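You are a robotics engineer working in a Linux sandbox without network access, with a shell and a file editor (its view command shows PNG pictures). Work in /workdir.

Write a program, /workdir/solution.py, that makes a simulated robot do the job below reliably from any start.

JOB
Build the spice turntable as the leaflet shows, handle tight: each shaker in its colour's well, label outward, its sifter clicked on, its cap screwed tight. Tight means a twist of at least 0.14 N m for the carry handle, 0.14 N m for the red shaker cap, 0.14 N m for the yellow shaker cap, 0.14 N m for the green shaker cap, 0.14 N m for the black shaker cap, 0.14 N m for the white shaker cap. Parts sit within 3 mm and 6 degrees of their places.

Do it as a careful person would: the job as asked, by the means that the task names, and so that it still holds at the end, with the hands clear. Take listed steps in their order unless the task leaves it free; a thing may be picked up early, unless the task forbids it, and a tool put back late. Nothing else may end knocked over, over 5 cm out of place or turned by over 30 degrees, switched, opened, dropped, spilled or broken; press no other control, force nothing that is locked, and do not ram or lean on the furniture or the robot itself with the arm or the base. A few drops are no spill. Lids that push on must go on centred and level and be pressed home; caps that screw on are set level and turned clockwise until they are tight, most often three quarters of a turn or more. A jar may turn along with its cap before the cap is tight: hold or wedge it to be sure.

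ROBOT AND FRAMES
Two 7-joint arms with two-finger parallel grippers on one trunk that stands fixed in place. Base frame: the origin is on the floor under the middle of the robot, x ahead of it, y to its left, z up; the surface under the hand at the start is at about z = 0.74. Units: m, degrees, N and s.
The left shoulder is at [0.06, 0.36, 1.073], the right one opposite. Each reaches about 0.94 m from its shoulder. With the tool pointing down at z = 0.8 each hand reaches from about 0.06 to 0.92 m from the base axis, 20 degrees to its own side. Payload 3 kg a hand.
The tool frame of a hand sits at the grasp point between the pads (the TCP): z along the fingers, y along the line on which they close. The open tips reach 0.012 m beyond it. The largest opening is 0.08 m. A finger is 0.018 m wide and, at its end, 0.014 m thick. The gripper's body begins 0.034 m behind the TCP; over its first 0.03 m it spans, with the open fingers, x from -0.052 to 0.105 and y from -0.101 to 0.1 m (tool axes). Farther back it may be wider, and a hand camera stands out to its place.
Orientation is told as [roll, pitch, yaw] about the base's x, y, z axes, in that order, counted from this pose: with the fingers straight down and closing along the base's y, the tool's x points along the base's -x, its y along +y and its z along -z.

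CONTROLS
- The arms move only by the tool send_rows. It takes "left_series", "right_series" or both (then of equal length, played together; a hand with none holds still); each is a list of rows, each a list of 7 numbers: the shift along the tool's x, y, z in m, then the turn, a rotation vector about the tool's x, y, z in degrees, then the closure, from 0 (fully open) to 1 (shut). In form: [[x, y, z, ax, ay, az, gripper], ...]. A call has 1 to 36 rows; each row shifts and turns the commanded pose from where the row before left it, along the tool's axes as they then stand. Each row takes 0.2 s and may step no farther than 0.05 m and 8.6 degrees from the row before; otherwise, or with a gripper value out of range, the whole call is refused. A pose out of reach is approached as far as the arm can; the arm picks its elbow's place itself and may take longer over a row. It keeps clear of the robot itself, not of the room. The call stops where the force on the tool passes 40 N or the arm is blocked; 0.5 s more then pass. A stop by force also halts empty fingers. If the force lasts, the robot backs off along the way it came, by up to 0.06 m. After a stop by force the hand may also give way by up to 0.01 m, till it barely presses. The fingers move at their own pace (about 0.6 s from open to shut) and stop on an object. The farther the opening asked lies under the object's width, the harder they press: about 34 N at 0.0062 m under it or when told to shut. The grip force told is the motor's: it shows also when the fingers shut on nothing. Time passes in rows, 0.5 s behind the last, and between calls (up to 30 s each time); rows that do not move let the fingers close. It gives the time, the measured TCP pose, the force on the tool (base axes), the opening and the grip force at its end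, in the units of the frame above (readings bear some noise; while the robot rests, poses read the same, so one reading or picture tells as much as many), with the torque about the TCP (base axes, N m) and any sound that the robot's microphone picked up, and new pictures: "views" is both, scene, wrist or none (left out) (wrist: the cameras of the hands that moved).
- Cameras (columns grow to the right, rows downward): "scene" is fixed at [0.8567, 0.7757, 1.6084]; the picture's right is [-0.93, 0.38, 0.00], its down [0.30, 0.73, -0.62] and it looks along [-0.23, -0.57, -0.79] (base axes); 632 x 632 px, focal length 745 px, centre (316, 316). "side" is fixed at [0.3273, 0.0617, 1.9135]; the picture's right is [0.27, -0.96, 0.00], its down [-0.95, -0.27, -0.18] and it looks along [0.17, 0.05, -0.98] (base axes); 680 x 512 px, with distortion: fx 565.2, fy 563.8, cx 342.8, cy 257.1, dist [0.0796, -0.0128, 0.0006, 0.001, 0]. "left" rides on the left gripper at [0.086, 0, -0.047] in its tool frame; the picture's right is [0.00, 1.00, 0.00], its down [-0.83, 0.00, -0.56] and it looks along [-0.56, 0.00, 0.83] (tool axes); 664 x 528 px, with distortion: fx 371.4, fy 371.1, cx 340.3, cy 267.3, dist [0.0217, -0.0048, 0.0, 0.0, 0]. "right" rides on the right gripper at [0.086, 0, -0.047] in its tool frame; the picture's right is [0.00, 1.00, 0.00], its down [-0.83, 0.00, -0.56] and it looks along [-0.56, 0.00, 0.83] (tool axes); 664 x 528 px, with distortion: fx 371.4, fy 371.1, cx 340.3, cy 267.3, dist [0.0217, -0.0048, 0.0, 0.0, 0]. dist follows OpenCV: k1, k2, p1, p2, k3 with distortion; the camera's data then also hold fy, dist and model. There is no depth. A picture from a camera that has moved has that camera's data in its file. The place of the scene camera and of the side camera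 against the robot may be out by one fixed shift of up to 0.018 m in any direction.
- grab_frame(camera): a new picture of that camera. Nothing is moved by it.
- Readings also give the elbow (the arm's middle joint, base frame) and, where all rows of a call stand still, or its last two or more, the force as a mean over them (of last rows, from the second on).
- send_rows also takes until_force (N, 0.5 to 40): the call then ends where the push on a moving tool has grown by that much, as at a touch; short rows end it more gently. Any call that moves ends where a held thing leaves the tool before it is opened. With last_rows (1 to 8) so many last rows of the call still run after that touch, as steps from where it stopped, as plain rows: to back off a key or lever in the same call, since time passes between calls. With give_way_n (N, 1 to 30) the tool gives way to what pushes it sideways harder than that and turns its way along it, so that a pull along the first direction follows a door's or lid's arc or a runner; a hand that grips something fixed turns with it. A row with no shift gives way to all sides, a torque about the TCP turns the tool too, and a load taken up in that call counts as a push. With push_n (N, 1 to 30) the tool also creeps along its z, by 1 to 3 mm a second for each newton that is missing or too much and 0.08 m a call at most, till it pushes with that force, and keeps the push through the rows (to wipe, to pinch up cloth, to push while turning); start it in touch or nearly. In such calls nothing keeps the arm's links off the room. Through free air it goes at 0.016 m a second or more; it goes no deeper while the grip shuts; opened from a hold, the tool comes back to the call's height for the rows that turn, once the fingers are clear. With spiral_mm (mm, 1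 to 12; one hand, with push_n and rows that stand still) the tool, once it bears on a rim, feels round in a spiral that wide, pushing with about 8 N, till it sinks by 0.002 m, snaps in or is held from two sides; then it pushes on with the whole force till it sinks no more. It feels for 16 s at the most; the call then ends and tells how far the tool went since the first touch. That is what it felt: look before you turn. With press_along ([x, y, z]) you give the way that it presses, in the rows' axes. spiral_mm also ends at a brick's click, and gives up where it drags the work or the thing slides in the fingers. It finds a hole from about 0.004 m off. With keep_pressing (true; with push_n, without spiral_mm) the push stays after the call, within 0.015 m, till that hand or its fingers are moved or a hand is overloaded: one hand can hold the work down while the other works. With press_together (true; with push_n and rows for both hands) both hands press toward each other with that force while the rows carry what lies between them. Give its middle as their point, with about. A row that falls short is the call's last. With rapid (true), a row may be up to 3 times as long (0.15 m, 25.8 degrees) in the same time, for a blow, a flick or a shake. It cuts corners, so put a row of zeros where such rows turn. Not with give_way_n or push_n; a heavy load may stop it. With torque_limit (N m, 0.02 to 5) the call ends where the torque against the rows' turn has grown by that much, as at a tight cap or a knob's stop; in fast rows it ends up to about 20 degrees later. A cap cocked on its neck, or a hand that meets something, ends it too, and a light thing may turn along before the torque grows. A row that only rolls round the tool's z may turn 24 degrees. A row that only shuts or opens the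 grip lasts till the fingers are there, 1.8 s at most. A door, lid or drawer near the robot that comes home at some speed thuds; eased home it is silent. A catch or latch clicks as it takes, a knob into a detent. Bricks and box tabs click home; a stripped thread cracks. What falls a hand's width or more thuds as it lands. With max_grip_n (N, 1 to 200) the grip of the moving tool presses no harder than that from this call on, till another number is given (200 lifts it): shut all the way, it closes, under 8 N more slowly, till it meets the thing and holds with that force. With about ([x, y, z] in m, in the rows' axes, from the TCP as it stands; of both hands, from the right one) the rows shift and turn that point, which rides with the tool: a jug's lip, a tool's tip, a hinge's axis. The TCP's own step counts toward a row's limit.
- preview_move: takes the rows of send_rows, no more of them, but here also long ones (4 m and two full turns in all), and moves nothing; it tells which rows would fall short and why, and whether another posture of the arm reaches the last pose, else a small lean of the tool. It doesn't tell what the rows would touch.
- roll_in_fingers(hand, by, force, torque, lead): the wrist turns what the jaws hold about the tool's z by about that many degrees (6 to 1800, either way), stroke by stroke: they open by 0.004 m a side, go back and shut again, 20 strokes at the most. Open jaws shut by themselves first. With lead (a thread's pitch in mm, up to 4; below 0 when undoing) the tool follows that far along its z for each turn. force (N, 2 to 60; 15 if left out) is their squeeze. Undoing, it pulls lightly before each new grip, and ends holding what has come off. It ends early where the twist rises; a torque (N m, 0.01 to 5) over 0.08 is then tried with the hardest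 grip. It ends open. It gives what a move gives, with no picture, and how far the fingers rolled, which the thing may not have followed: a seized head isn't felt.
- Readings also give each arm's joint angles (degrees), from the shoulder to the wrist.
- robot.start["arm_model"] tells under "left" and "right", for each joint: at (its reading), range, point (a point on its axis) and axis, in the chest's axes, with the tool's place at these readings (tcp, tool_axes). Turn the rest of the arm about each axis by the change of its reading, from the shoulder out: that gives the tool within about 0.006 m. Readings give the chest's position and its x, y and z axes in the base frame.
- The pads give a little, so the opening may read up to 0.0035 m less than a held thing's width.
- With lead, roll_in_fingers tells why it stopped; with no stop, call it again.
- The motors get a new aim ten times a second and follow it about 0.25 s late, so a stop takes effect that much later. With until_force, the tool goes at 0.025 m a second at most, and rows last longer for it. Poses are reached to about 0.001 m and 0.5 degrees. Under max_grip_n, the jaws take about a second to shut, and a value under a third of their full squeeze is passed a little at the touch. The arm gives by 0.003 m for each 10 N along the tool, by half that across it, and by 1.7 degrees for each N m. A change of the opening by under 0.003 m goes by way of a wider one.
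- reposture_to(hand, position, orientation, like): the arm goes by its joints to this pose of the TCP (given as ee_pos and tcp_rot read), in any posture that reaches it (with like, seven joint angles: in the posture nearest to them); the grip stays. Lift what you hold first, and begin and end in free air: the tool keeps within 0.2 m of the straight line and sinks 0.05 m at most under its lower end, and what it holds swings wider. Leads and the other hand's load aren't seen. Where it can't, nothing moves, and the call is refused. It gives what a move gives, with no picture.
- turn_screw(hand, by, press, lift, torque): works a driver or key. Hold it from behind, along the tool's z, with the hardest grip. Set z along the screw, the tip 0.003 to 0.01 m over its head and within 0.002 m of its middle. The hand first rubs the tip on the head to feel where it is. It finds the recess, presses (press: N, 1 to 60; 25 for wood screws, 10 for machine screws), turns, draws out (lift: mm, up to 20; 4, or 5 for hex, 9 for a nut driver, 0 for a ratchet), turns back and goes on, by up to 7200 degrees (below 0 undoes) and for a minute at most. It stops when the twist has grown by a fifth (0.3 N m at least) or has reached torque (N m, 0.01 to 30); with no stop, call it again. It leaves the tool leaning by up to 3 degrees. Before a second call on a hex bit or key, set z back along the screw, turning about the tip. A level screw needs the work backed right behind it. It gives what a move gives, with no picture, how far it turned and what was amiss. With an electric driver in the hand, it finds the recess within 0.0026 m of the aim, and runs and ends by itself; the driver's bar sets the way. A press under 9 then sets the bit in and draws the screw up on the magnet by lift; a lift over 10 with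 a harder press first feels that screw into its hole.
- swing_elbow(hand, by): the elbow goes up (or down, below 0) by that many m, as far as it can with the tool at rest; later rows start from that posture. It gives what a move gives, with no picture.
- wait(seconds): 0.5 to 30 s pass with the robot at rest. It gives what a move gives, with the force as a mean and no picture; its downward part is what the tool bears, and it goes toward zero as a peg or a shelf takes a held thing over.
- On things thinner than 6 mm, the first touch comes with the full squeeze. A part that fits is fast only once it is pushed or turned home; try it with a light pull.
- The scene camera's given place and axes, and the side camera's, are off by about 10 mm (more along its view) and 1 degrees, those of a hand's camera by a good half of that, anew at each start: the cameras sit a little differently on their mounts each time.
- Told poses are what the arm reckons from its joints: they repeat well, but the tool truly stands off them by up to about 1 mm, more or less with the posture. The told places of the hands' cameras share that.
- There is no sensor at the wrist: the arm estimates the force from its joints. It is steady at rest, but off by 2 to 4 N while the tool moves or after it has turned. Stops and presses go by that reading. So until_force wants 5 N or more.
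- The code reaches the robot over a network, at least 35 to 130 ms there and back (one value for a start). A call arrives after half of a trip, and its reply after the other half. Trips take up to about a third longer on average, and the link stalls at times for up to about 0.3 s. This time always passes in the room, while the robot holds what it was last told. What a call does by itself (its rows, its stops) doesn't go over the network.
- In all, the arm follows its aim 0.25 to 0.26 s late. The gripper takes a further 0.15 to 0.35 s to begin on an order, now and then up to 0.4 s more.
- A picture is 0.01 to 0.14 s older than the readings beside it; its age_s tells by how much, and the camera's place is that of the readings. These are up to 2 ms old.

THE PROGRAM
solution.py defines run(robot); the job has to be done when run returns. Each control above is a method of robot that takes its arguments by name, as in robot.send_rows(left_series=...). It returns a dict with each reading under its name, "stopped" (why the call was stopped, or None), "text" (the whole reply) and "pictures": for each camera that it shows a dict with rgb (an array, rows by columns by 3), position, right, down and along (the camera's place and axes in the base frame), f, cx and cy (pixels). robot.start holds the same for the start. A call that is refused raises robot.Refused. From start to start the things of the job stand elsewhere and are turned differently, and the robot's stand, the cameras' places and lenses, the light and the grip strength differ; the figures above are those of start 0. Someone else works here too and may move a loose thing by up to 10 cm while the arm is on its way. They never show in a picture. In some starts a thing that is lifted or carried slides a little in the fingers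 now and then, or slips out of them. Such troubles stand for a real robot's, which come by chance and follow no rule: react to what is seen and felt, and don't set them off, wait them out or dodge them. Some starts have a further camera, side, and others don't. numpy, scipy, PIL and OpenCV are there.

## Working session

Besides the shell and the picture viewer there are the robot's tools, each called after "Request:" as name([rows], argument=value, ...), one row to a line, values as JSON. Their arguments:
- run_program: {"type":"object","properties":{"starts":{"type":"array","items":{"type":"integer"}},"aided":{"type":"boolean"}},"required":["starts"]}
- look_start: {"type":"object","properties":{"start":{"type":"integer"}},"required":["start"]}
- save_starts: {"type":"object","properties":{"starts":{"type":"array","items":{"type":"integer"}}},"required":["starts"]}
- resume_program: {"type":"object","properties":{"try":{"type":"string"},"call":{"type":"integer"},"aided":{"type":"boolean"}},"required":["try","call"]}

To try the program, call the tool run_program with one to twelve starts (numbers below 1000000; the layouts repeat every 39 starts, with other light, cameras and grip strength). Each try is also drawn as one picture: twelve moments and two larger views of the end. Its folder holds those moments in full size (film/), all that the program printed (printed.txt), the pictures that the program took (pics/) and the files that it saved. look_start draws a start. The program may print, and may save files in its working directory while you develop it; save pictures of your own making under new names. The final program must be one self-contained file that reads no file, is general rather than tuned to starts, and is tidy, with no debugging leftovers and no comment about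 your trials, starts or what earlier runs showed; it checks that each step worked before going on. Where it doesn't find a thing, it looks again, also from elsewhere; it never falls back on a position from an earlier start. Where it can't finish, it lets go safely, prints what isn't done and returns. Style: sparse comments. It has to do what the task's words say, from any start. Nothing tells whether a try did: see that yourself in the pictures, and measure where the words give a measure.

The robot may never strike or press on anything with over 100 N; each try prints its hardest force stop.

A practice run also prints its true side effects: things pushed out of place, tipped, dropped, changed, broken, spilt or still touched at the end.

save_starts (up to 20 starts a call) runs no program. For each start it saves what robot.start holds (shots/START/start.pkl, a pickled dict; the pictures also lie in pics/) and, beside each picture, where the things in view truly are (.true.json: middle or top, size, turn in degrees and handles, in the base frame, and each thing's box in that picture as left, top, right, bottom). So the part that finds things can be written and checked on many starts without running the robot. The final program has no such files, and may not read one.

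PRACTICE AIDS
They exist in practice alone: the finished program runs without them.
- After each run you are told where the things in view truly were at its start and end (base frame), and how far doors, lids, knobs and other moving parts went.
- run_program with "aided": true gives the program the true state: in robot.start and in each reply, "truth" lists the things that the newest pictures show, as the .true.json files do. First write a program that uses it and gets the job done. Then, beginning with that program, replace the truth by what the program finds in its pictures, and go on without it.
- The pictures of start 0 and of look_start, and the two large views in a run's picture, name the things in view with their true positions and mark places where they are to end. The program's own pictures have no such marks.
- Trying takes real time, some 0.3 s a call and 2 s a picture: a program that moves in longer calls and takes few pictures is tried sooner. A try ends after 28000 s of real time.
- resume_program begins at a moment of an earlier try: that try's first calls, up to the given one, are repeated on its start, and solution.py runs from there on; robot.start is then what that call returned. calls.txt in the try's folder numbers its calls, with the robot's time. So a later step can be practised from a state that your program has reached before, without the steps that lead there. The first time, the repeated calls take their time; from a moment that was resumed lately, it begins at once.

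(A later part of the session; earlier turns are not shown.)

Request:
run_program(starts=[992,994,995,997,999,1000,1001,1003,1009,1012])

```text
start 992: the program ran to its end; ended at 1373 s after 1070 calls; force stops 0; side effects: none; picture: runs/060_start992/film.png
truly, at the start (base frame, m): turntable foot middle [0.74, 0.12, 0.784], turned -90.0 degrees; bearing ring middle [0.813, 0.239, 0.756], turned -173.0 degrees; turntable deck middle [0.67, 0.422, 0.766], turned 114.0 degrees; chili shaker middle [0.61, 0.171, 0.793], turned -89.0 degrees; mustard shaker middle [0.474, 0.126, 0.761], turned 108.0 degrees; dill shaker middle [0.609, -0.149, 0.793], turned 145.0 degrees; pepper shaker middle [0.687, 0.241, 0.793], turned 179.0 degrees; garlic shaker middle [0.494, -0.25, 0.781], turned -138.0 degrees; red sifter middle [0.69, -0.209, 0.756], turned -118.0 degrees; red shaker cap middle [0.795, -0.224, 0.762], turned -114.0 degrees; yellow sifter middle [0.415, -0.002, 0.744], turned 113.0 degrees; yellow shaker cap middle [0.681, -0.275, 0.757], turned -87.0 degrees; green sifter middle [0.592, -0.266, 0.753], turned 159.0 degrees; green shaker cap middle [0.886, -0.181, 0.75], turned 49.0 degrees; black sifter middle [0.709, -0.111, 0.756], turned -78.0 degrees; black shaker cap middle [0.697, -0.025, 0.762], turned 175.0 degrees
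truly, at the end (base frame, m): turntable foot middle [0.74, 0.121, 0.784], turned -90.0 degrees; bearing ring middle [0.74, 0.121, 0.774], turned 138.0 degrees; turntable deck middle [0.74, 0.122, 0.793], turned 83.0 degrees; chili shaker middle [0.802, 0.114, 0.827], turned 80.0 degrees; mustard shaker middle [0.767, 0.177, 0.827], turned 152.0 degrees; dill shaker middle [0.695, 0.164, 0.827], turned -135.0 degrees; pepper shaker middle [0.686, 0.092, 0.827], turned -64.0 degrees; garlic shaker middle [0.751, 0.061, 0.827], turned 8.0 degrees; red sifter middle [0.802, 0.114, 0.867], turned -98.0 degrees; red shaker cap middle [0.802, 0.114, 0.864], turned -137.0 degrees; yellow sifter middle [0.767, 0.177, 0.867], turned 133.0 degrees; yellow shaker cap middle [0.767, 0.177, 0.864], turned -148.0 degrees; green sifter middle [0.695, 0.164, 0.867], turned 7.0 degrees; green shaker cap middle [0.695, 0.164, 0.864], turned -110.0 degrees; black sifter middle [0.686, 0.092, 0.867], turned -40.0 degrees; black shaker cap middle [0.686, 0.092, 0.864], turned -8.0 degrees
Setback: the black shaker was not where it should be
The turntable is built.

start 994: the program ran to its end; ended at 1336 s after 1077 calls; force stops 0; side effects: none; picture: runs/060_start994/film.png
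truly, at the start (base frame, m): turntable foot middle [0.74, 0.17, 0.784], turned -90.0 degrees; bearing ring middle [0.591, 0.141, 0.756], turned 71.0 degrees; turntable deck middle [0.732, 0.401, 0.766], turned 174.0 degrees; chili shaker middle [0.551, -0.198, 0.793], turned 91.0 degrees; mustard shaker middle [0.462, 0.39, 0.761], turned -105.0 degrees; dill shaker middle [0.59, 0.02, 0.793], turned -90.0 degrees; pepper shaker middle [0.546, 0.299, 0.793], turned 180.0 degrees; garlic shaker middle [0.509, 0.045, 0.781], turned 44.0 degrees; red sifter middle [0.644, -0.117, 0.756], turned -24.0 degrees; red shaker cap middle [0.713, -0.184, 0.762], turned -4.0 degrees; yellow sifter middle [0.545, -0.082, 0.756], turned 82.0 degrees; yellow shaker cap middle [0.657, -0.001, 0.762], turned 72.0 degrees; green sifter middle [0.535, -0.141, 0.754], turned -153.0 degrees; green shaker cap middle [0.609, 0.243, 0.762], turned -141.0 degrees; black sifter middle [0.796, -0.194, 0.756], turned 40.0 degrees; black shaker cap middle [0.816, -0.261, 0.75], turned -62.0 degrees
truly, at the end (base frame, m): turntable foot middle [0.741, 0.17, 0.784], turned -90.0 degrees; bearing ring middle [0.742, 0.17, 0.774], turned -160.0 degrees; turntable deck middle [0.741, 0.17, 0.793], turned 137.0 degrees; chili shaker middle [0.783, 0.216, 0.827], turned 135.0 degrees; mustard shaker middle [0.711, 0.224, 0.827], turned -153.0 degrees; dill shaker middle [0.681, 0.158, 0.827], turned -81.0 degrees; pepper shaker middle [0.734, 0.109, 0.827], turned -9.0 degrees; garlic shaker middle [0.798, 0.145, 0.827], turned 63.0 degrees; red sifter middle [0.783, 0.216, 0.867], turned 6.0 degrees; red shaker cap middle [0.783, 0.216, 0.864], turned -26.0 degrees; yellow sifter middle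 [0.711, 0.224, 0.867], turned 97.0 degrees; yellow shaker cap middle [0.711, 0.224, 0.864], turned 14.0 degrees; green sifter middle [0.681, 0.158, 0.867], turned -52.0 degrees; green shaker cap middle [0.681, 0.158, 0.864], turned -74.0 degrees; black sifter middle [0.734, 0.109, 0.867], turned 71.0 degrees; black shaker cap middle [0.734, 0.109, 0.864], turned -94.0 degrees
Setback: the ring was not where it should be
The turntable is built.

start 995: the program ran to its end; ended at 1264 s after 1040 calls; force stops 0; side effects: none; picture: runs/060_start995/film.png
truly, at the start (base frame, m): turntable foot middle [0.69, 0.22, 0.784], turned -90.0 degrees; bearing ring middle [0.74, 0.355, 0.756], turned -90.0 degrees; turntable deck middle [0.685, 0.498, 0.766], turned -90.0 degrees; chili shaker middle [0.563, 0.177, 0.793], turned -96.0 degrees; mustard shaker middle [0.459, 0.156, 0.781], turned -175.0 degrees; dill shaker middle [0.649, -0.022, 0.793], turned 16.0 degrees; pepper shaker middle [0.517, 0.419, 0.793], turned 96.0 degrees; garlic shaker middle [0.714, 0.099, 0.793], turned 74.0 degrees; red sifter middle [0.761, -0.031, 0.756], turned 111.0 degrees; red shaker cap middle [0.824, -0.103, 0.75], turned 44.0 degrees; yellow sifter middle [0.581, 0.122, 0.756], turned 1.0 degrees; yellow shaker cap middle [0.439, 0.036, 0.75], turned -123.0 degrees; green sifter middle [0.43, -0.085, 0.744], turned 133.0 degrees; green shaker cap middle [0.624, 0.332, 0.762], turned -97.0 degrees; black sifter middle [0.553, -0.223, 0.744], turned 167.0 degrees; black shaker cap middle [0.652, -0.118, 0.762], turned -12.0 degrees
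truly, at the end (base frame, m): turntable foot middle [0.688, 0.221, 0.784], turned -94.0 degrees; bearing ring middle [0.688, 0.22, 0.774], turned -97.0 degrees; turntable deck middle [0.688, 0.221, 0.793], turned -140.0 degrees; chili shaker middle [0.648, 0.269, 0.827], turned -141.0 degrees; mustard shaker middle [0.63, 0.197, 0.827], turned -69.0 degrees; dill shaker middle [0.693, 0.159, 0.827], turned 2.0 degrees; pepper shaker middle [0.748, 0.206, 0.827], turned 74.0 degrees; garlic shaker middle [0.721, 0.274, 0.827], turned 146.0 degrees; red sifter middle [0.648, 0.269, 0.867], turned 121.0 degrees; red shaker cap middle [0.648, 0.269, 0.864], turned 54.0 degrees; yellow sifter middle [0.63, 0.197, 0.867], turned -34.0 degrees; yellow shaker cap middle [0.63, 0.197, 0.864], turned 138.0 degrees; green sifter middle [0.693, 0.159, 0.867], turned 142.0 degrees; green shaker cap middle [0.693, 0.159, 0.864], turned -38.0 degrees; black sifter middle [0.748, 0.206, 0.867], turned -169.0 degrees; black shaker cap middle [0.748, 0.206, 0.864], turned -36.0 degrees
The turntable is built.

start 997: the program ran to its end; ended at 1190 s after 984 calls; force stops 0; side effects: none; picture: runs/060_start997/film.png
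truly, at the start (base frame, m): turntable foot middle [0.69, 0.17, 0.784], turned -90.0 degrees; bearing ring middle [0.74, 0.305, 0.756], turned -90.0 degrees; turntable deck middle [0.685, 0.448, 0.766], turned -90.0 degrees; chili shaker middle [0.537, 0.379, 0.793], turned 90.0 degrees; mustard shaker middle [0.461, 0.197, 0.781], turned -53.0 degrees; dill shaker middle [0.541, 0.048, 0.793], turned 0.0 degrees; pepper shaker middle [0.565, 0.198, 0.793], turned -66.0 degrees; garlic shaker middle [0.678, -0.037, 0.793], turned 27.0 degrees; red sifter middle [0.766, -0.092, 0.756], turned 100.0 degrees; red shaker cap middle [0.813, -0.149, 0.75], turned -86.0 degrees; yellow sifter middle [0.463, 0.311, 0.744], turned -145.0 degrees; yellow shaker cap middle [0.811, -0.237, 0.75], turned 98.0 degrees; green sifter middle [0.405, 0.019, 0.744], turned -88.0 degrees; green shaker cap middle [0.59, -0.083, 0.762], turned -129.0 degrees; black sifter middle [0.662, -0.217, 0.753], turned 151.0 degrees; black shaker cap middle [0.596, -0.187, 0.762], turned -68.0 degrees
truly, at the end (base frame, m): turntable foot middle [0.69, 0.17, 0.784], turned -90.0 degrees; bearing ring middle [0.691, 0.17, 0.774], turned -106.0 degrees; turntable deck middle [0.69, 0.171, 0.793], turned -133.0 degrees; chili shaker middle [0.645, 0.213, 0.827], turned -134.0 degrees; mustard shaker middle [0.636, 0.14, 0.827], turned -63.0 degrees; dill shaker middle [0.702, 0.11, 0.827], turned 9.0 degrees; pepper shaker middle [0.752, 0.163, 0.827], turned 81.0 degrees; garlic shaker middle [0.716, 0.227, 0.827], turned 153.0 degrees; red sifter middle [0.645, 0.213, 0.867], turned 162.0 degrees; red shaker cap middle [0.645, 0.213, 0.864], turned -70.0 degrees; yellow sifter middle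 [0.636, 0.14, 0.867], turned 141.0 degrees; yellow shaker cap middle [0.636, 0.14, 0.864], turned -74.0 degrees; green sifter middle [0.702, 0.11, 0.867], turned -72.0 degrees; green shaker cap middle [0.702, 0.11, 0.864], turned -171.0 degrees; black sifter middle [0.752, 0.163, 0.867], turned -7.0 degrees; black shaker cap middle [0.752, 0.163, 0.864], turned -89.0 degrees
The turntable is built.

start 999: the program ran to its end; ended at 1286 s after 1056 calls; force stops 0; side effects: none; picture: runs/060_start999/film.png
truly, at the start (base frame, m): turntable foot middle [0.69, 0.22, 0.784], turned -90.0 degrees; bearing ring middle [0.469, 0.256, 0.751], turned -75.0 degrees; turntable deck middle [0.637, 0.568, 0.766], turned -147.0 degrees; chili shaker middle [0.525, -0.063, 0.793], turned 168.0 degrees; mustard shaker middle [0.546, 0.294, 0.793], turned -11.0 degrees; dill shaker middle [0.579, 0.104, 0.793], turned -29.0 degrees; pepper shaker middle [0.66, 0.386, 0.793], turned -156.0 degrees; garlic shaker middle [0.641, -0.153, 0.793], turned 65.0 degrees; red sifter middle [0.595, -0.035, 0.756], turned -110.0 degrees; red shaker cap middle [0.736, -0.026, 0.762], turned -70.0 degrees; yellow sifter middle [0.455, 0.112, 0.744], turned -98.0 degrees; yellow shaker cap middle [0.79, -0.191, 0.75], turned -155.0 degrees; green sifter middle [0.408, -0.122, 0.744], turned 173.0 degrees; green shaker cap middle [0.807, -0.106, 0.757], turned -177.0 degrees; black sifter middle [0.386, -0.011, 0.744], turned -105.0 degrees; black shaker cap middle [0.52, 0.023, 0.762], turned 132.0 degrees
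truly, at the end (base frame, m): turntable foot middle [0.687, 0.22, 0.784], turned -91.0 degrees; bearing ring middle [0.688, 0.22, 0.774], turned -98.0 degrees; turntable deck middle [0.687, 0.221, 0.793], turned 169.0 degrees; chili shaker middle [0.699, 0.282, 0.827], turned 167.0 degrees; mustard shaker middle [0.633, 0.251, 0.827], turned -120.0 degrees; dill shaker middle [0.642, 0.178, 0.827], turned -49.0 degrees; pepper shaker middle [0.713, 0.165, 0.827], turned 23.0 degrees; garlic shaker middle [0.749, 0.228, 0.827], turned 95.0 degrees; red sifter middle [0.699, 0.282, 0.867], turned -92.0 degrees; red shaker cap middle [0.699, 0.282, 0.864], turned -117.0 degrees; yellow sifter middle [0.633, 0.251, 0.867], turned -36.0 degrees; yellow shaker cap middle [0.633, 0.251, 0.864], turned 149.0 degrees; green sifter middle [0.642, 0.178, 0.867], turned -156.0 degrees; green shaker cap middle [0.642, 0.178, 0.864], turned 46.0 degrees; black sifter middle [0.713, 0.165, 0.867], turned -82.0 degrees; black shaker cap middle [0.713, 0.165, 0.864], turned 88.0 degrees
Setback: the ring slipped
The turntable is built.

start 1000: the program ran to its end; ended at 1235 s after 1054 calls; force stops 0; side effects: none; picture: runs/060_start1000/film.png
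truly, at the start (base frame, m): turntable foot middle [0.69, 0.17, 0.784], turned -90.0 degrees; bearing ring middle [0.74, 0.305, 0.756], turned -90.0 degrees; turntable deck middle [0.638, 0.504, 0.766], turned 124.0 degrees; chili shaker middle [0.533, 0.177, 0.793], turned 98.0 degrees; mustard shaker middle [0.414, 0.177, 0.761], turned -79.0 degrees; dill shaker middle [0.606, -0.074, 0.793], turned 176.0 degrees; pepper shaker middle [0.507, 0.103, 0.793], turned -95.0 degrees; garlic shaker middle [0.703, -0.253, 0.781], turned -113.0 degrees; red sifter middle [0.598, 0.047, 0.756], turned 133.0 degrees; red shaker cap middle [0.818, -0.115, 0.75], turned -179.0 degrees; yellow sifter middle [0.622, -0.143, 0.756], turned -72.0 degrees; yellow shaker cap middle [0.826, -0.215, 0.75], turned -57.0 degrees; green sifter middle [0.427, -0.153, 0.744], turned -90.0 degrees; green shaker cap middle [0.757, -0.028, 0.762], turned 126.0 degrees; black sifter middle [0.517, -0.006, 0.756], turned 117.0 degrees; black shaker cap middle [0.682, -0.154, 0.762], turned -173.0 degrees
truly, at the end (base frame, m): turntable foot middle [0.692, 0.17, 0.784], turned -90.0 degrees; turntable deck middle [0.693, 0.171, 0.793], turned 79.0 degrees; chili shaker middle [0.754, 0.159, 0.827], turned 77.0 degrees; mustard shaker middle [0.723, 0.225, 0.827], turned 149.0 degrees; dill shaker middle [0.65, 0.216, 0.827], turned -139.0 degrees; pepper shaker middle [0.636, 0.145, 0.827], turned -67.0 degrees; garlic shaker middle [0.7, 0.109, 0.827], turned 5.0 degrees; red sifter middle [0.754, 0.159, 0.867], turned 119.0 degrees; red shaker cap middle [0.754, 0.159, 0.864], turned -155.0 degrees; yellow sifter middle [0.723, 0.225, 0.867], turned -85.0 degrees; yellow shaker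 cap middle [0.723, 0.225, 0.864], turned -43.0 degrees; green sifter middle [0.65, 0.216, 0.867], turned -59.0 degrees; green shaker cap middle [0.65, 0.216, 0.864], turned 115.0 degrees; black sifter middle [0.636, 0.145, 0.867], turned 104.0 degrees; black shaker cap middle [0.636, 0.145, 0.864], turned 137.0 degrees; white sifter middle [0.7, 0.109, 0.867], turned -150.0 degrees
Setback: the yellow shaker slipped
The turntable is built.

start 1001: the program ran to its end; ended at 1352 s after 1112 calls; force stops 0; side effects: none; picture: runs/060_start1001/film.png
truly, at the start (base frame, m): turntable foot middle [0.74, 0.07, 0.784], turned -90.0 degrees; bearing ring middle [0.509, 0.177, 0.744], turned 94.0 degrees; turntable deck middle [0.667, 0.393, 0.766], turned -36.0 degrees; chili shaker middle [0.616, 0.031, 0.793], turned 116.0 degrees; mustard shaker middle [0.453, 0.005, 0.768], turned -87.0 degrees; dill shaker middle [0.514, -0.113, 0.781], turned 14.0 degrees; pepper shaker middle [0.624, 0.112, 0.793], turned 89.0 degrees; garlic shaker middle [0.664, -0.112, 0.793], turned -120.0 degrees; red sifter middle [0.575, -0.359, 0.744], turned -73.0 degrees; red shaker cap middle [0.847, -0.36, 0.75], turned -27.0 degrees; yellow sifter middle [0.902, -0.241, 0.744], turned 112.0 degrees; yellow shaker cap middle [0.523, -0.27, 0.757], turned -177.0 degrees; green sifter middle [0.757, -0.195, 0.756], turned -62.0 degrees; green shaker cap middle [0.522, 0.096, 0.756], turned -114.0 degrees; black sifter middle [0.585, -0.061, 0.756], turned 38.0 degrees; black shaker cap middle [0.751, -0.069, 0.762], turned 37.0 degrees
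truly, at the end (base frame, m): turntable foot middle [0.74, 0.07, 0.784], turned -90.0 degrees; bearing ring middle [0.74, 0.07, 0.774], turned 54.0 degrees; turntable deck middle [0.741, 0.07, 0.793], turned 61.0 degrees; chili shaker middle [0.795, 0.041, 0.827], turned 61.0 degrees; mustard shaker middle [0.785, 0.113, 0.827], turned 133.0 degrees; dill shaker middle [0.713, 0.126, 0.827], turned -155.0 degrees; pepper shaker middle [0.679, 0.063, 0.827], turned -82.0 degrees; garlic shaker middle [0.729, 0.009, 0.827], turned -13.0 degrees; red sifter middle [0.795, 0.041, 0.867], turned -142.0 degrees; red shaker cap middle [0.795, 0.041, 0.864], turned -88.0 degrees; yellow sifter middle [0.785, 0.113, 0.867], turned -63.0 degrees; yellow shaker cap middle [0.785, 0.113, 0.864], turned 165.0 degrees; green sifter middle [0.713, 0.126, 0.867], turned -163.0 degrees; green shaker cap middle [0.713, 0.126, 0.864], turned 32.0 degrees; black sifter middle [0.679, 0.063, 0.867], turned 6.0 degrees; black shaker cap middle [0.679, 0.063, 0.864], turned -81.0 degrees
Setback: the red shaker was not where it should be
The turntable is built.

start 1003: the program ran to its end; ended at 1250 s after 1045 calls; force stops 0; side effects: none; picture: runs/060_start1003/film.png
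truly, at the start (base frame, m): turntable foot middle [0.681, 0.15, 0.784], turned 1.0 degrees; bearing ring middle [0.642, 0.296, 0.756], turned -155.0 degrees; turntable deck middle [0.644, 0.523, 0.766], turned 18.0 degrees; chili shaker middle [0.509, 0.082, 0.793], turned 5.0 degrees; mustard shaker middle [0.459, 0.144, 0.781], turned 98.0 degrees; dill shaker middle [0.538, -0.113, 0.793], turned 157.0 degrees; pepper shaker middle [0.412, 0.333, 0.761], turned -169.0 degrees; garlic shaker middle [0.627, -0.083, 0.793], turned -174.0 degrees; red sifter middle [0.612, -0.266, 0.744], turned -18.0 degrees; red shaker cap middle [0.46, -0.023, 0.75], turned -29.0 degrees; yellow sifter middle [0.697, -0.188, 0.756], turned 169.0 degrees; yellow shaker cap middle [0.537, -0.239, 0.75], turned -4.0 degrees; green sifter middle [0.438, -0.1, 0.744], turned 134.0 degrees; green shaker cap middle [0.728, 0.013, 0.762], turned 17.0 degrees; black sifter middle [0.868, -0.223, 0.744], turned -145.0 degrees; black shaker cap middle [0.787, -0.1, 0.762], turned -62.0 degrees
truly, at the end (base frame, m): turntable foot middle [0.68, 0.151, 0.784], turned 1.0 degrees; turntable deck middle [0.68, 0.152, 0.793], turned -26.0 degrees; chili shaker middle [0.653, 0.096, 0.827], turned -29.0 degrees; mustard shaker middle [0.724, 0.108, 0.827], turned 44.0 degrees; dill shaker middle [0.735, 0.181, 0.827], turned 116.0 degrees; pepper shaker middle [0.67, 0.213, 0.827], turned -173.0 degrees; garlic shaker middle [0.619, 0.161, 0.827], turned -101.0 degrees; red sifter middle [0.653, 0.096, 0.867], turned 14.0 degrees; red shaker cap middle [0.653, 0.096, 0.864], turned -168.0 degrees; yellow sifter middle [0.724, 0.108, 0.867], turned -159.0 degrees; yellow shaker cap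 middle [0.724, 0.108, 0.864], turned -43.0 degrees; green sifter middle [0.735, 0.181, 0.867], turned 153.0 degrees; green shaker cap middle [0.735, 0.181, 0.864], turned 119.0 degrees; black sifter middle [0.67, 0.213, 0.867], turned -82.0 degrees; black shaker cap middle [0.67, 0.213, 0.864], turned -85.0 degrees; white sifter middle [0.619, 0.161, 0.867], turned 88.0 degrees
Setback: the white shaker was not where it should be
Setback: the handle did not go on
The turntable is built.

start 1009: the program ran to its end; ended at 1317 s after 1024 calls; force stops 0; side effects: none; picture: runs/060_start1009/film.png
truly, at the start (base frame, m): turntable foot middle [0.69, 0.12, 0.784], turned -90.0 degrees; bearing ring middle [0.673, 0.26, 0.756], turned -93.0 degrees; turntable deck middle [0.698, 0.489, 0.766], turned -19.0 degrees; chili shaker middle [0.55, 0.32, 0.793], turned -103.0 degrees; mustard shaker middle [0.456, 0.003, 0.781], turned -157.0 degrees; dill shaker middle [0.706, -0.183, 0.793], turned -74.0 degrees; pepper shaker middle [0.744, 0.267, 0.793], turned -13.0 degrees; garlic shaker middle [0.729, -0.289, 0.781], turned 29.0 degrees; red sifter middle [0.506, -0.312, 0.744], turned -172.0 degrees; red shaker cap middle [0.47, -0.205, 0.756], turned -59.0 degrees; yellow sifter middle [0.515, -0.089, 0.756], turned -11.0 degrees; yellow shaker cap middle [0.606, -0.293, 0.75], turned 167.0 degrees; green sifter middle [0.899, -0.221, 0.744], turned 175.0 degrees; green shaker cap middle [0.717, -0.072, 0.762], turned 129.0 degrees; black sifter middle [0.896, -0.154, 0.744], turned 140.0 degrees; black shaker cap middle [0.616, -0.001, 0.762], turned -168.0 degrees
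truly, at the end (base frame, m): turntable foot middle [0.691, 0.12, 0.784], turned -90.0 degrees; bearing ring middle [0.691, 0.12, 0.774], turned -4.0 degrees; turntable deck middle [0.691, 0.12, 0.793], turned -52.0 degrees; chili shaker middle [0.642, 0.082, 0.827], turned -55.0 degrees; mustard shaker middle [0.712, 0.062, 0.827], turned 18.0 degrees; dill shaker middle [0.753, 0.122, 0.827], turned 89.0 degrees; pepper shaker middle [0.708, 0.18, 0.827], turned 161.0 degrees; garlic shaker middle [0.64, 0.156, 0.827], turned -125.0 degrees; red sifter middle [0.642, 0.082, 0.867], turned -106.0 degrees; red shaker cap middle [0.642, 0.082, 0.864], turned 14.0 degrees; yellow sifter middle [0.712, 0.062, 0.867], turned 10.0 degrees; yellow shaker cap middle [0.712, 0.062, 0.864], turned 109.0 degrees; green shaker cap middle [0.753, 0.122, 0.864], turned 90.0 degrees; black shaker cap middle [0.708, 0.18, 0.864], turned 7.0 degrees; white sifter middle [0.64, 0.156, 0.867], turned -23.0 degrees; white shaker cap middle [0.64, 0.156, 0.864], turned 42.0 degrees
Setback: the black sifter could not be grasped where it lay
The turntable is built.

start 1012: the program ran to its end; ended at 1429 s after 1159 calls; force stops 0; side effects: none; picture: runs/060_start1012/film.png
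truly, at the start (base frame, m): turntable foot middle [0.69, 0.12, 0.784], turned -90.0 degrees; bearing ring middle [0.74, 0.255, 0.756], turned -90.0 degrees; turntable deck middle [0.602, 0.443, 0.766], turned 130.0 degrees; chili shaker middle [0.865, -0.172, 0.761], turned 67.0 degrees; mustard shaker middle [0.658, 0.255, 0.793], turned -153.0 degrees; dill shaker middle [0.656, -0.3, 0.781], turned -87.0 degrees; pepper shaker middle [0.436, 0.123, 0.781], turned -80.0 degrees; garlic shaker middle [0.54, -0.339, 0.768], turned 2.0 degrees; red sifter middle [0.381, -0.193, 0.744], turned 36.0 degrees; red shaker cap middle [0.739, -0.255, 0.762], turned 94.0 degrees; yellow sifter middle [0.41, 0.047, 0.744], turned 15.0 degrees; yellow shaker cap middle [0.511, 0.023, 0.762], turned 67.0 degrees; green sifter middle [0.842, -0.22, 0.744], turned -107.0 degrees; green shaker cap middle [0.689, -0.14, 0.762], turned 87.0 degrees; black sifter middle [0.44, -0.207, 0.744], turned -3.0 degrees; black shaker cap middle [0.731, -0.198, 0.762], turned 177.0 degrees
truly, at the end (base frame, m): turntable foot middle [0.69, 0.122, 0.784], turned -90.0 degrees; bearing ring middle [0.691, 0.122, 0.774], turned -94.0 degrees; turntable deck middle [0.691, 0.122, 0.793], turned 87.0 degrees; chili shaker middle [0.753, 0.119, 0.827], turned 86.0 degrees; mustard shaker middle [0.713, 0.18, 0.827], turned 157.0 degrees; dill shaker middle [0.642, 0.161, 0.827], turned -132.0 degrees; pepper shaker middle [0.639, 0.088, 0.827], turned -59.0 degrees; garlic shaker middle [0.707, 0.062, 0.827], turned 13.0 degrees; red sifter middle [0.753, 0.119, 0.867], turned 62.0 degrees; red shaker cap middle [0.753, 0.119, 0.864], turned 90.0 degrees; yellow sifter middle [0.713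, 0.18, 0.867], turned 24.0 degrees; yellow shaker cap middle [0.713, 0.18, 0.864], turned -6.0 degrees; green sifter middle [0.642, 0.161, 0.867], turned -160.0 degrees; green shaker cap middle [0.642, 0.161, 0.864], turned 51.0 degrees; black sifter middle [0.639, 0.088, 0.867], turned 67.0 degrees; black shaker cap middle [0.639, 0.088, 0.864], turned -178.0 degrees
The turntable is built.
```

```bash
cd /workdir; cp solution.py solution_060.py; cp -r src src_060; ls runs/060_start1003 runs/060_start1003/film; ls runs/060_start1003/pics | tail -8; python3 - <<'E'
import cv2,glob,os,numpy as np,json
rows=[]
for s in (992,994,995,997,999,1000,1001,1003,1009,1012):
    fs=sorted(glob.glob(f'runs/060_start{s}/pics/*.png'),key=lambda f:int(os.path.basename(f).split('_')[0]))
    print(s,len(fs),fs[-1])
    ims=[cv2.resize(cv2.imread(f)[0:440,110:570],(345,330),interpolation=cv2.INTER_AREA) for f in fs[-2:]]
    im=np.hstack(ims); cv2.putText(im,str(s),(5,22),0,.8,(0,255,255),2); rows.append(im)
cv2.imwrite('v/end060.png',np.vstack([np.hstack(rows[i:i+2]) for i in range(0,10,2)]))
E
```

```text
runs/060_start1003:
calls.txt
film
film.png
pics
printed.txt
solution.py

runs/060_start1003/film:
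00_0s.png
01_37s.png
02_76s.png
03_157s.png
04_221s.png
05_305s.png
06_420s.png
07_575s.png
08_790s.png
09_926s.png
10_1085s.png
11_1250s.png
957_left.json
957_left.png
960_left.json
960_left.png
968_left.json
968_left.png
971_left.json
971_left.png
992 260 runs/060_start992/pics/1124_left.png
994 262 runs/060_start994/pics/1130_left.png
995 252 runs/060_start995/pics/1092_left.png
997 242 runs/060_start997/pics/1034_left.png
999 261 runs/060_start999/pics/1108_left.png
1000 248 runs/060_start1000/pics/1107_left.png
1001 264 runs/060_start1001/pics/1166_left.png
1003 244 runs/060_start1003/pics/1097_left.png
1009 242 runs/060_start1009/pics/1077_left.png
1012 273 runs/060_start1012/pics/1212_left.png
```

View /workdir/v/end060.png

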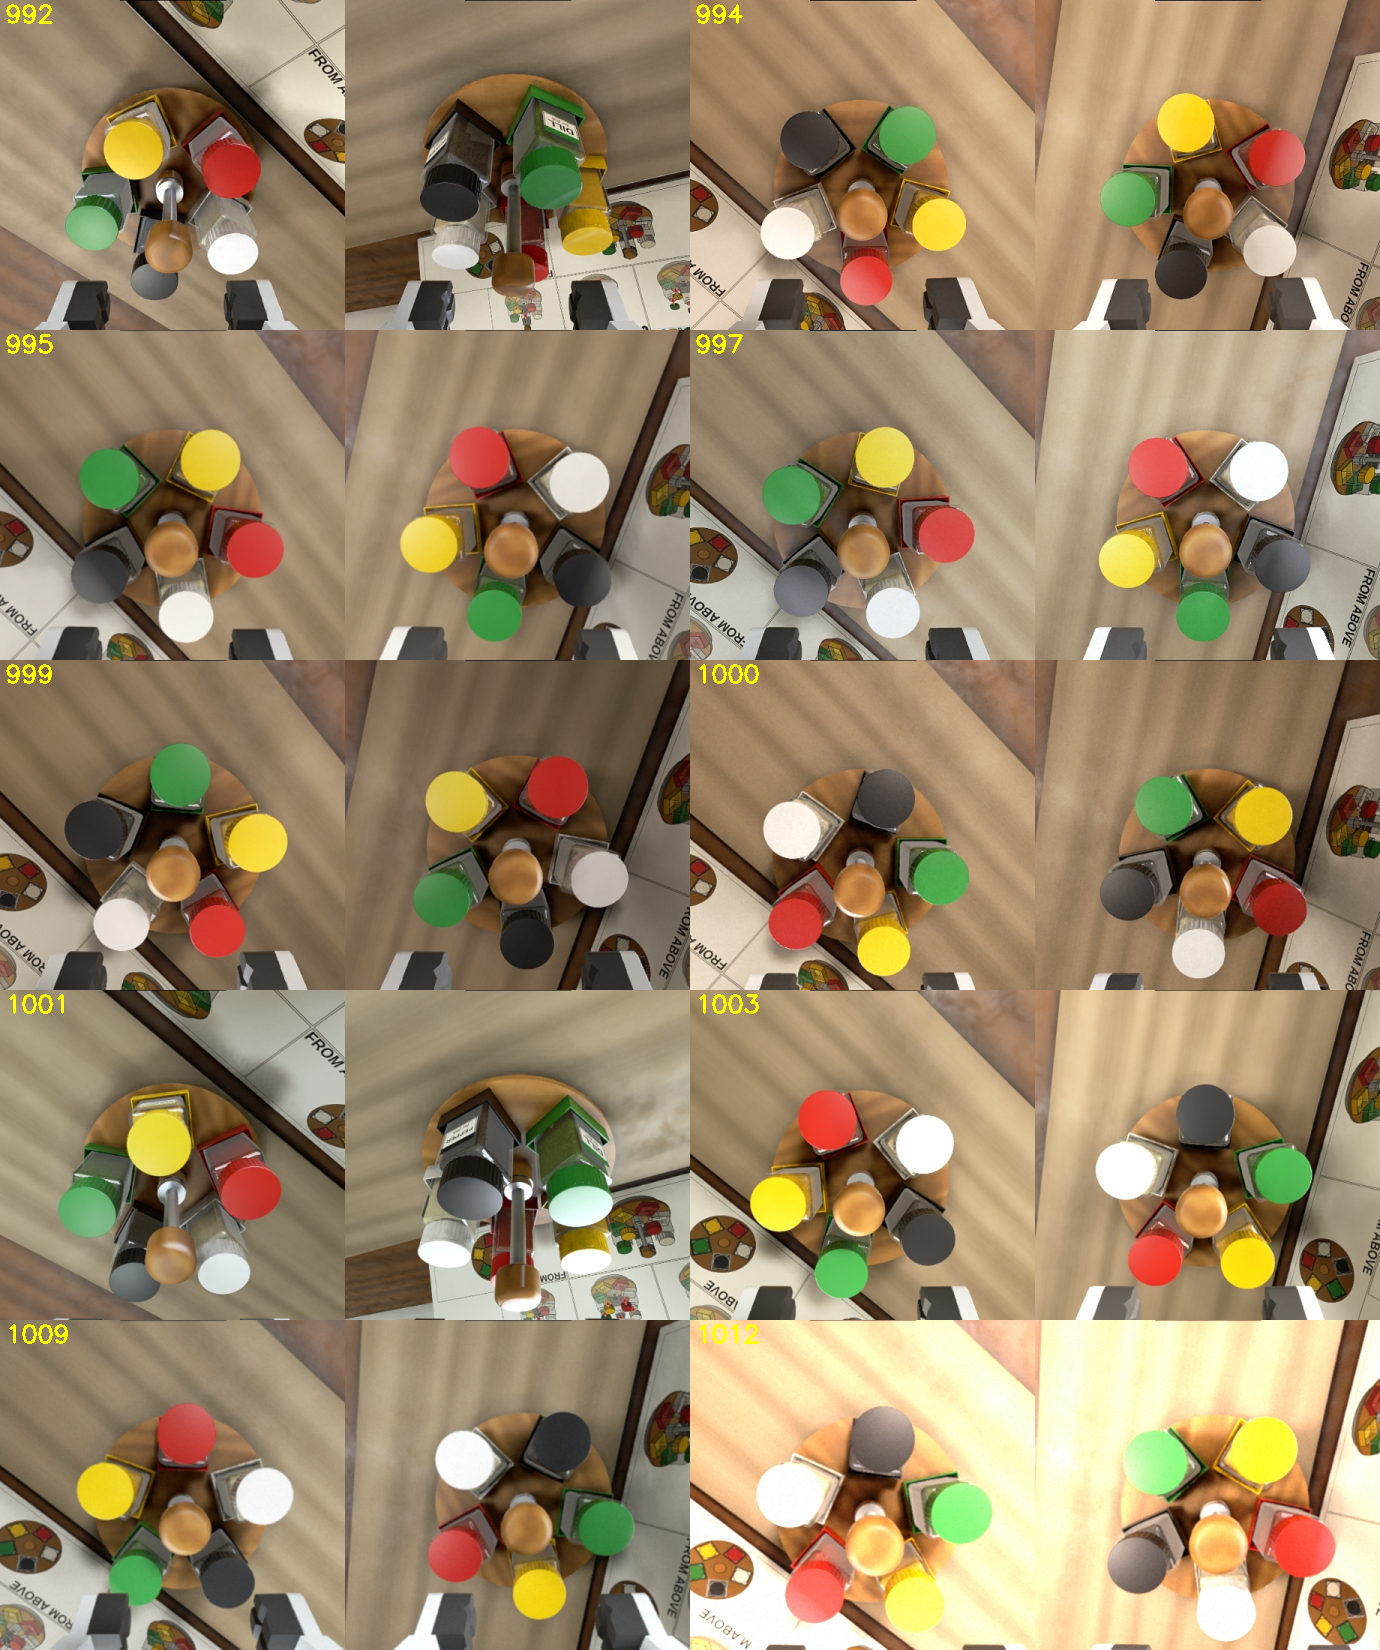

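View /workdir/runs/060_start1003/film.png

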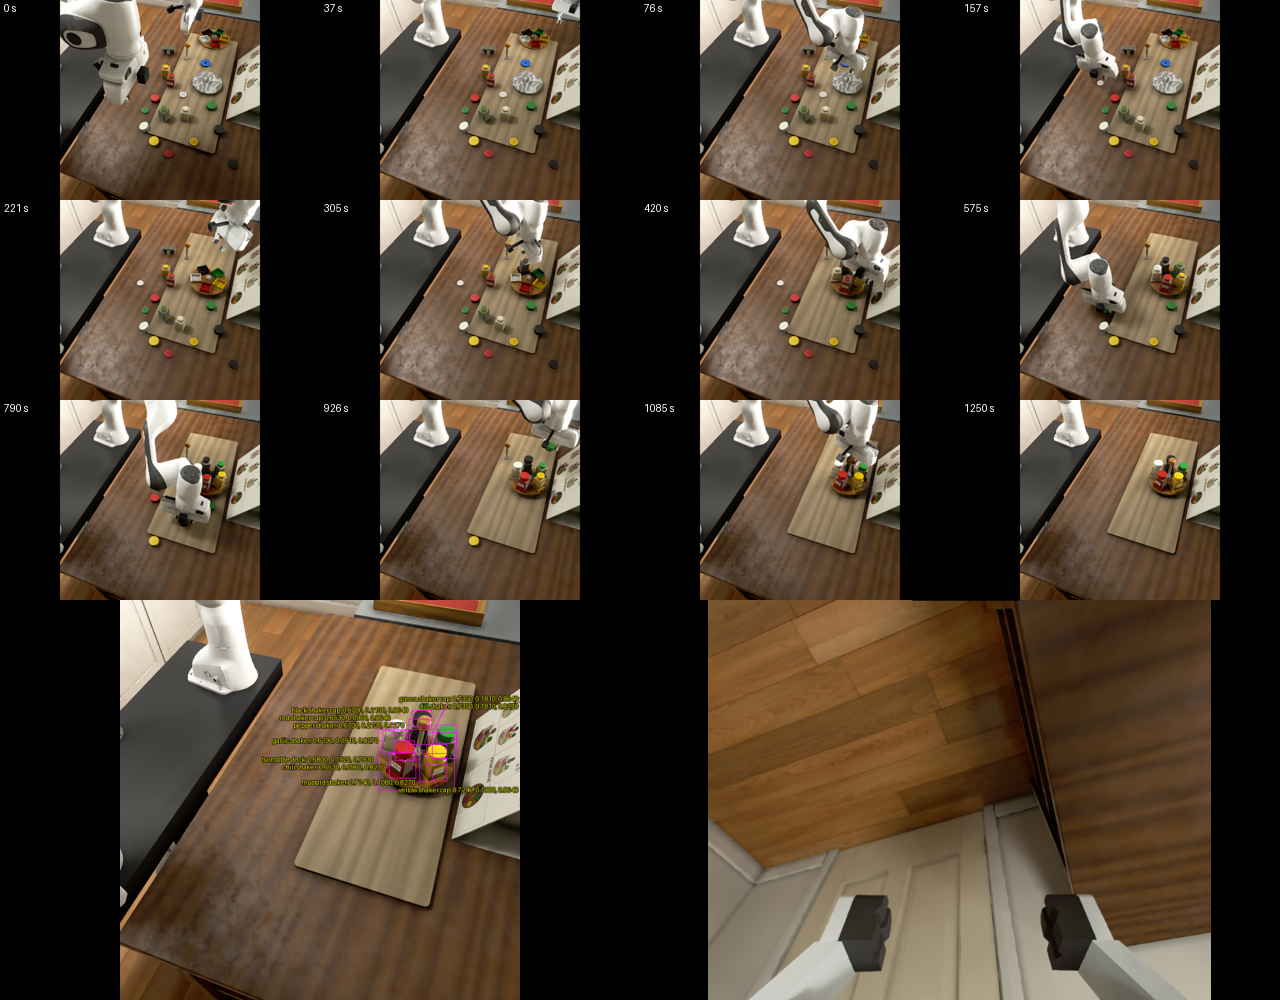

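```bash
cd /workdir; awk '$2>1040' runs/060_start1003/calls.txt | awk '{printf "%s:%s:%s ", $1,$2,substr($4,1,4)}' | fold -w 220; echo; ls runs/060_start1003/pics | grep png | sort -n | tail -45 | tr '\n' ' '; cat runs/060_start1003/pics/1097_left.json
```

```text
895:1040.7:send 896:1040.8:grab 897:1041.8:send 898:1044.2:send 899:1045.9:send 900:1046.0:grab 901:1047.3:send 902:1047.5:prev 903:1051.5:send 904:1051.6:grab 905:1051.8:prev 906:1053.4:send 907:1053.5:grab 908:1054.7:s
end 909:1055.8:send 910:1056.8:send 911:1057.6:send 912:1058.6:send 913:1058.8:prev 914:1060.2:send 915:1060.4:grab 916:1060.5:prev 917:1062.2:send 918:1062.3:grab 919:1063.5:send 920:1064.7:send 921:1065.7:send 922:1066
.5:send 923:1067.5:send 924:1068.6:send 925:1069.7:send 926:1070.7:send 927:1071.5:send 928:1072.5:send 929:1073.5:send 930:1074.7:send 931:1075.7:send 932:1076.5:send 933:1077.5:send 934:1078.5:send 935:1079.6:send 936:
1080.6:send 937:1081.4:send 938:1082.5:send 939:1083.5:send 940:1084.5:send 941:1085.5:send 942:1086.4:send 943:1087.4:send 944:1088.4:send 945:1089.9:send 946:1090.9:send 947:1091.7:send 948:1092.7:send 949:1093.7:send 
950:1094.8:send 951:1095.8:send 952:1096.7:send 953:1097.6:send 954:1098.5:send 955:1099.8:send 956:1099.9:grab 957:1100.5:prev 958:1100.7:prev 959:1104.7:send 960:1108.3:send 961:1110.9:send 962:1111.9:send 963:1112.7:s
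end 964:1114.5:send 965:1115.7:send 966:1115.8:prev 967:1116.0:prev 968:1117.1:send 969:1117.2:grab 970:1117.4:prev 971:1119.0:send 972:1119.1:grab 973:1120.3:send 974:1122.7:send 975:1124.5:send 976:1124.6:grab 977:1125
.8:send 978:1126.0:prev 979:1130.0:send 980:1130.1:grab 981:1130.3:prev 982:1131.9:send 983:1132.0:grab 984:1133.1:send 985:1134.6:send 986:1135.6:send 987:1136.4:send 988:1138.0:send 989:1144.0:send 990:1145.2:send 991:
1146.0:send 992:1146.8:send 993:1149.3:send 994:1149.4:grab 995:1153.5:send 996:1155.2:send 997:1156.8:send 998:1163.0:send 999:1165.2:send 1000:1165.3:grab 1001:1169.4:send 1002:1171.1:send 1003:1172.7:send 1004:1179.7:
send 1005:1181.9:send 1006:1182.0:grab 1007:1186.2:send 1008:1187.9:send 1009:1189.5:send 1010:1195.7:send 1011:1198.1:send 1012:1198.2:grab 1013:1202.5:send 1014:1204.2:send 1015:1205.8:send 1016:1215.1:send 1017:1217.5
:send 1018:1217.7:grab 1019:1221.7:send 1020:1223.4:send 1021:1225.0:send 1022:1226.4:send 1023:1228.0:send 1024:1228.1:grab 1025:1229.4:send 1026:1230.8:send 1027:1232.4:send 1028:1233.6:wait 1029:1235.4:send 1030:1236.
6:wait 1031:1236.7:grab 1032:1237.7:send 1033:1237.9:prev 1034:1238.9:send 1035:1239.0:grab 1036:1239.1:prev 1037:1240.7:send 1038:1240.8:grab 1039:1241.0:prev 1040:1243.4:send 1041:1243.5:grab 1042:1246.6:prev 1043:1249
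.2:send 1044:1249.3:prev 1045:1250.3:send 
854_left.png 859_left.png 863_left.png 869_left.png 872_left.png 880_left.png 881_left.png 887_left.png 888_left.png 894_left.png 896_left.png 902_left.png 905_left.png 909_left.png 913_left.png 916_left.png 924_left.png 925_left.png 931_left.png 932_left.png 939_left.png 941_left.png 946_left.png 949_left.png 953_left.png 957_left.png 960_left.png 968_left.png 971_left.png 1010_left.png 1023_left.png 1026_left.png 1030_left.png 1034_left.png 1037_left.png 1049_left.png 1055_left.png 1061_left.png 1067_left.png 1074_left.png 1080_left.png 1087_left.png 1091_left.png 1094_left.png 1097_left.png {"position": [0.6734, 0.1914, 1.0814], "right": [0.9806, 0.196, 0.0003], "down": [0.1936, -0.9688, 0.1547], "along": [0.0306, -0.1516, -0.988], "f": 371.4, "cx": 340.3, "cy": 267.3, "fy": 371.1, "dist": [0.0217, -0.0048, 0.0, 0.0, 0], "model": "radial", "age_s": 0.023}
```

```bash
cd /workdir; python3 - <<'E'
import cv2,numpy as np
ims=[]
for n in (949,953,957,960,968,971,1010,1026,1030,1034,1037,1049):
    im=cv2.imread(f'runs/060_start1003/pics/{n}_left.png')[130:528,140:540].copy(); cv2.putText(im,str(n),(5,22),0,.8,(0,255,255),2); ims.append(im)
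cv2.imwrite('v/h1003.png',np.vstack([np.hstack(ims[i:i+4]) for i in range(0,12,4)]))
E
cat src/d_see.py | sed -n '/^def refit/,/^def calibrate/p'; grep -n '"handle"' src/b_shapes.py
```

```text
def refit(thing, views, slack, others=(), guesses=()):
    """The thing as the views show it, near its own pose or one of the other guesses."""
    def trial(guess):
        return fit(Thing(thing.kind, guess, thing.colour), views, slack, others)

    seen = trial(thing.pose)
    if seen.certainty < 1.05:
        guesses = [*guesses, *(thing.pose.shifted(toward(60.0 * way) * 0.0035) for way in range(6))]
        best = max(map(trial, guesses), key=attrgetter("match"))
        return best if best.match > seen.match + 0.03 else seen
    return seen


def sight_of_load(view, kind, hold, enough):
    """Where the view shows a held part in the tool's frame, and how well it matches there.

    If it does not match well enough where it is expected, it is sought where it may have slid to.
    """
    def trial(guess, slack):
        seen = fit(Thing(kind, view.tool @ guess), [view], np.multiply((1, 1, 1, 0.1, 1.5, 1.5), slack),
                   axes=view.tool.R, reaches=(4, 3, 2, 2))
        return view.tool.inverse() @ seen.pose, seen.match

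    view.load = None
    sight = trial(hold, 0.3)
    if sight[1] >= enough and np.linalg.norm(sight[0].p - hold.p) < 0.0015:
        return sight
    return max((trial(Pose((x / 1000, 0, z / 1000), turn(Y * pitch)) @ hold, 1.5)
                for x, z, pitch in product((0, -3, 3), (0, -3, 3, 6, 9), (0, -6, 6))), key=itemgetter(1))


def calibrate(hands, views, foot):
114:PARTS = ["foot", "ring", "deck", *(f"{colour} {kind}" for kind in COLOURED for colour in COLOURS), "handle"]
127:    "handle": Shape(Solid(13, 0, 8), Solid(6, 8, 87), Solid(16, 87, 112, 6), sure=0.52),
```

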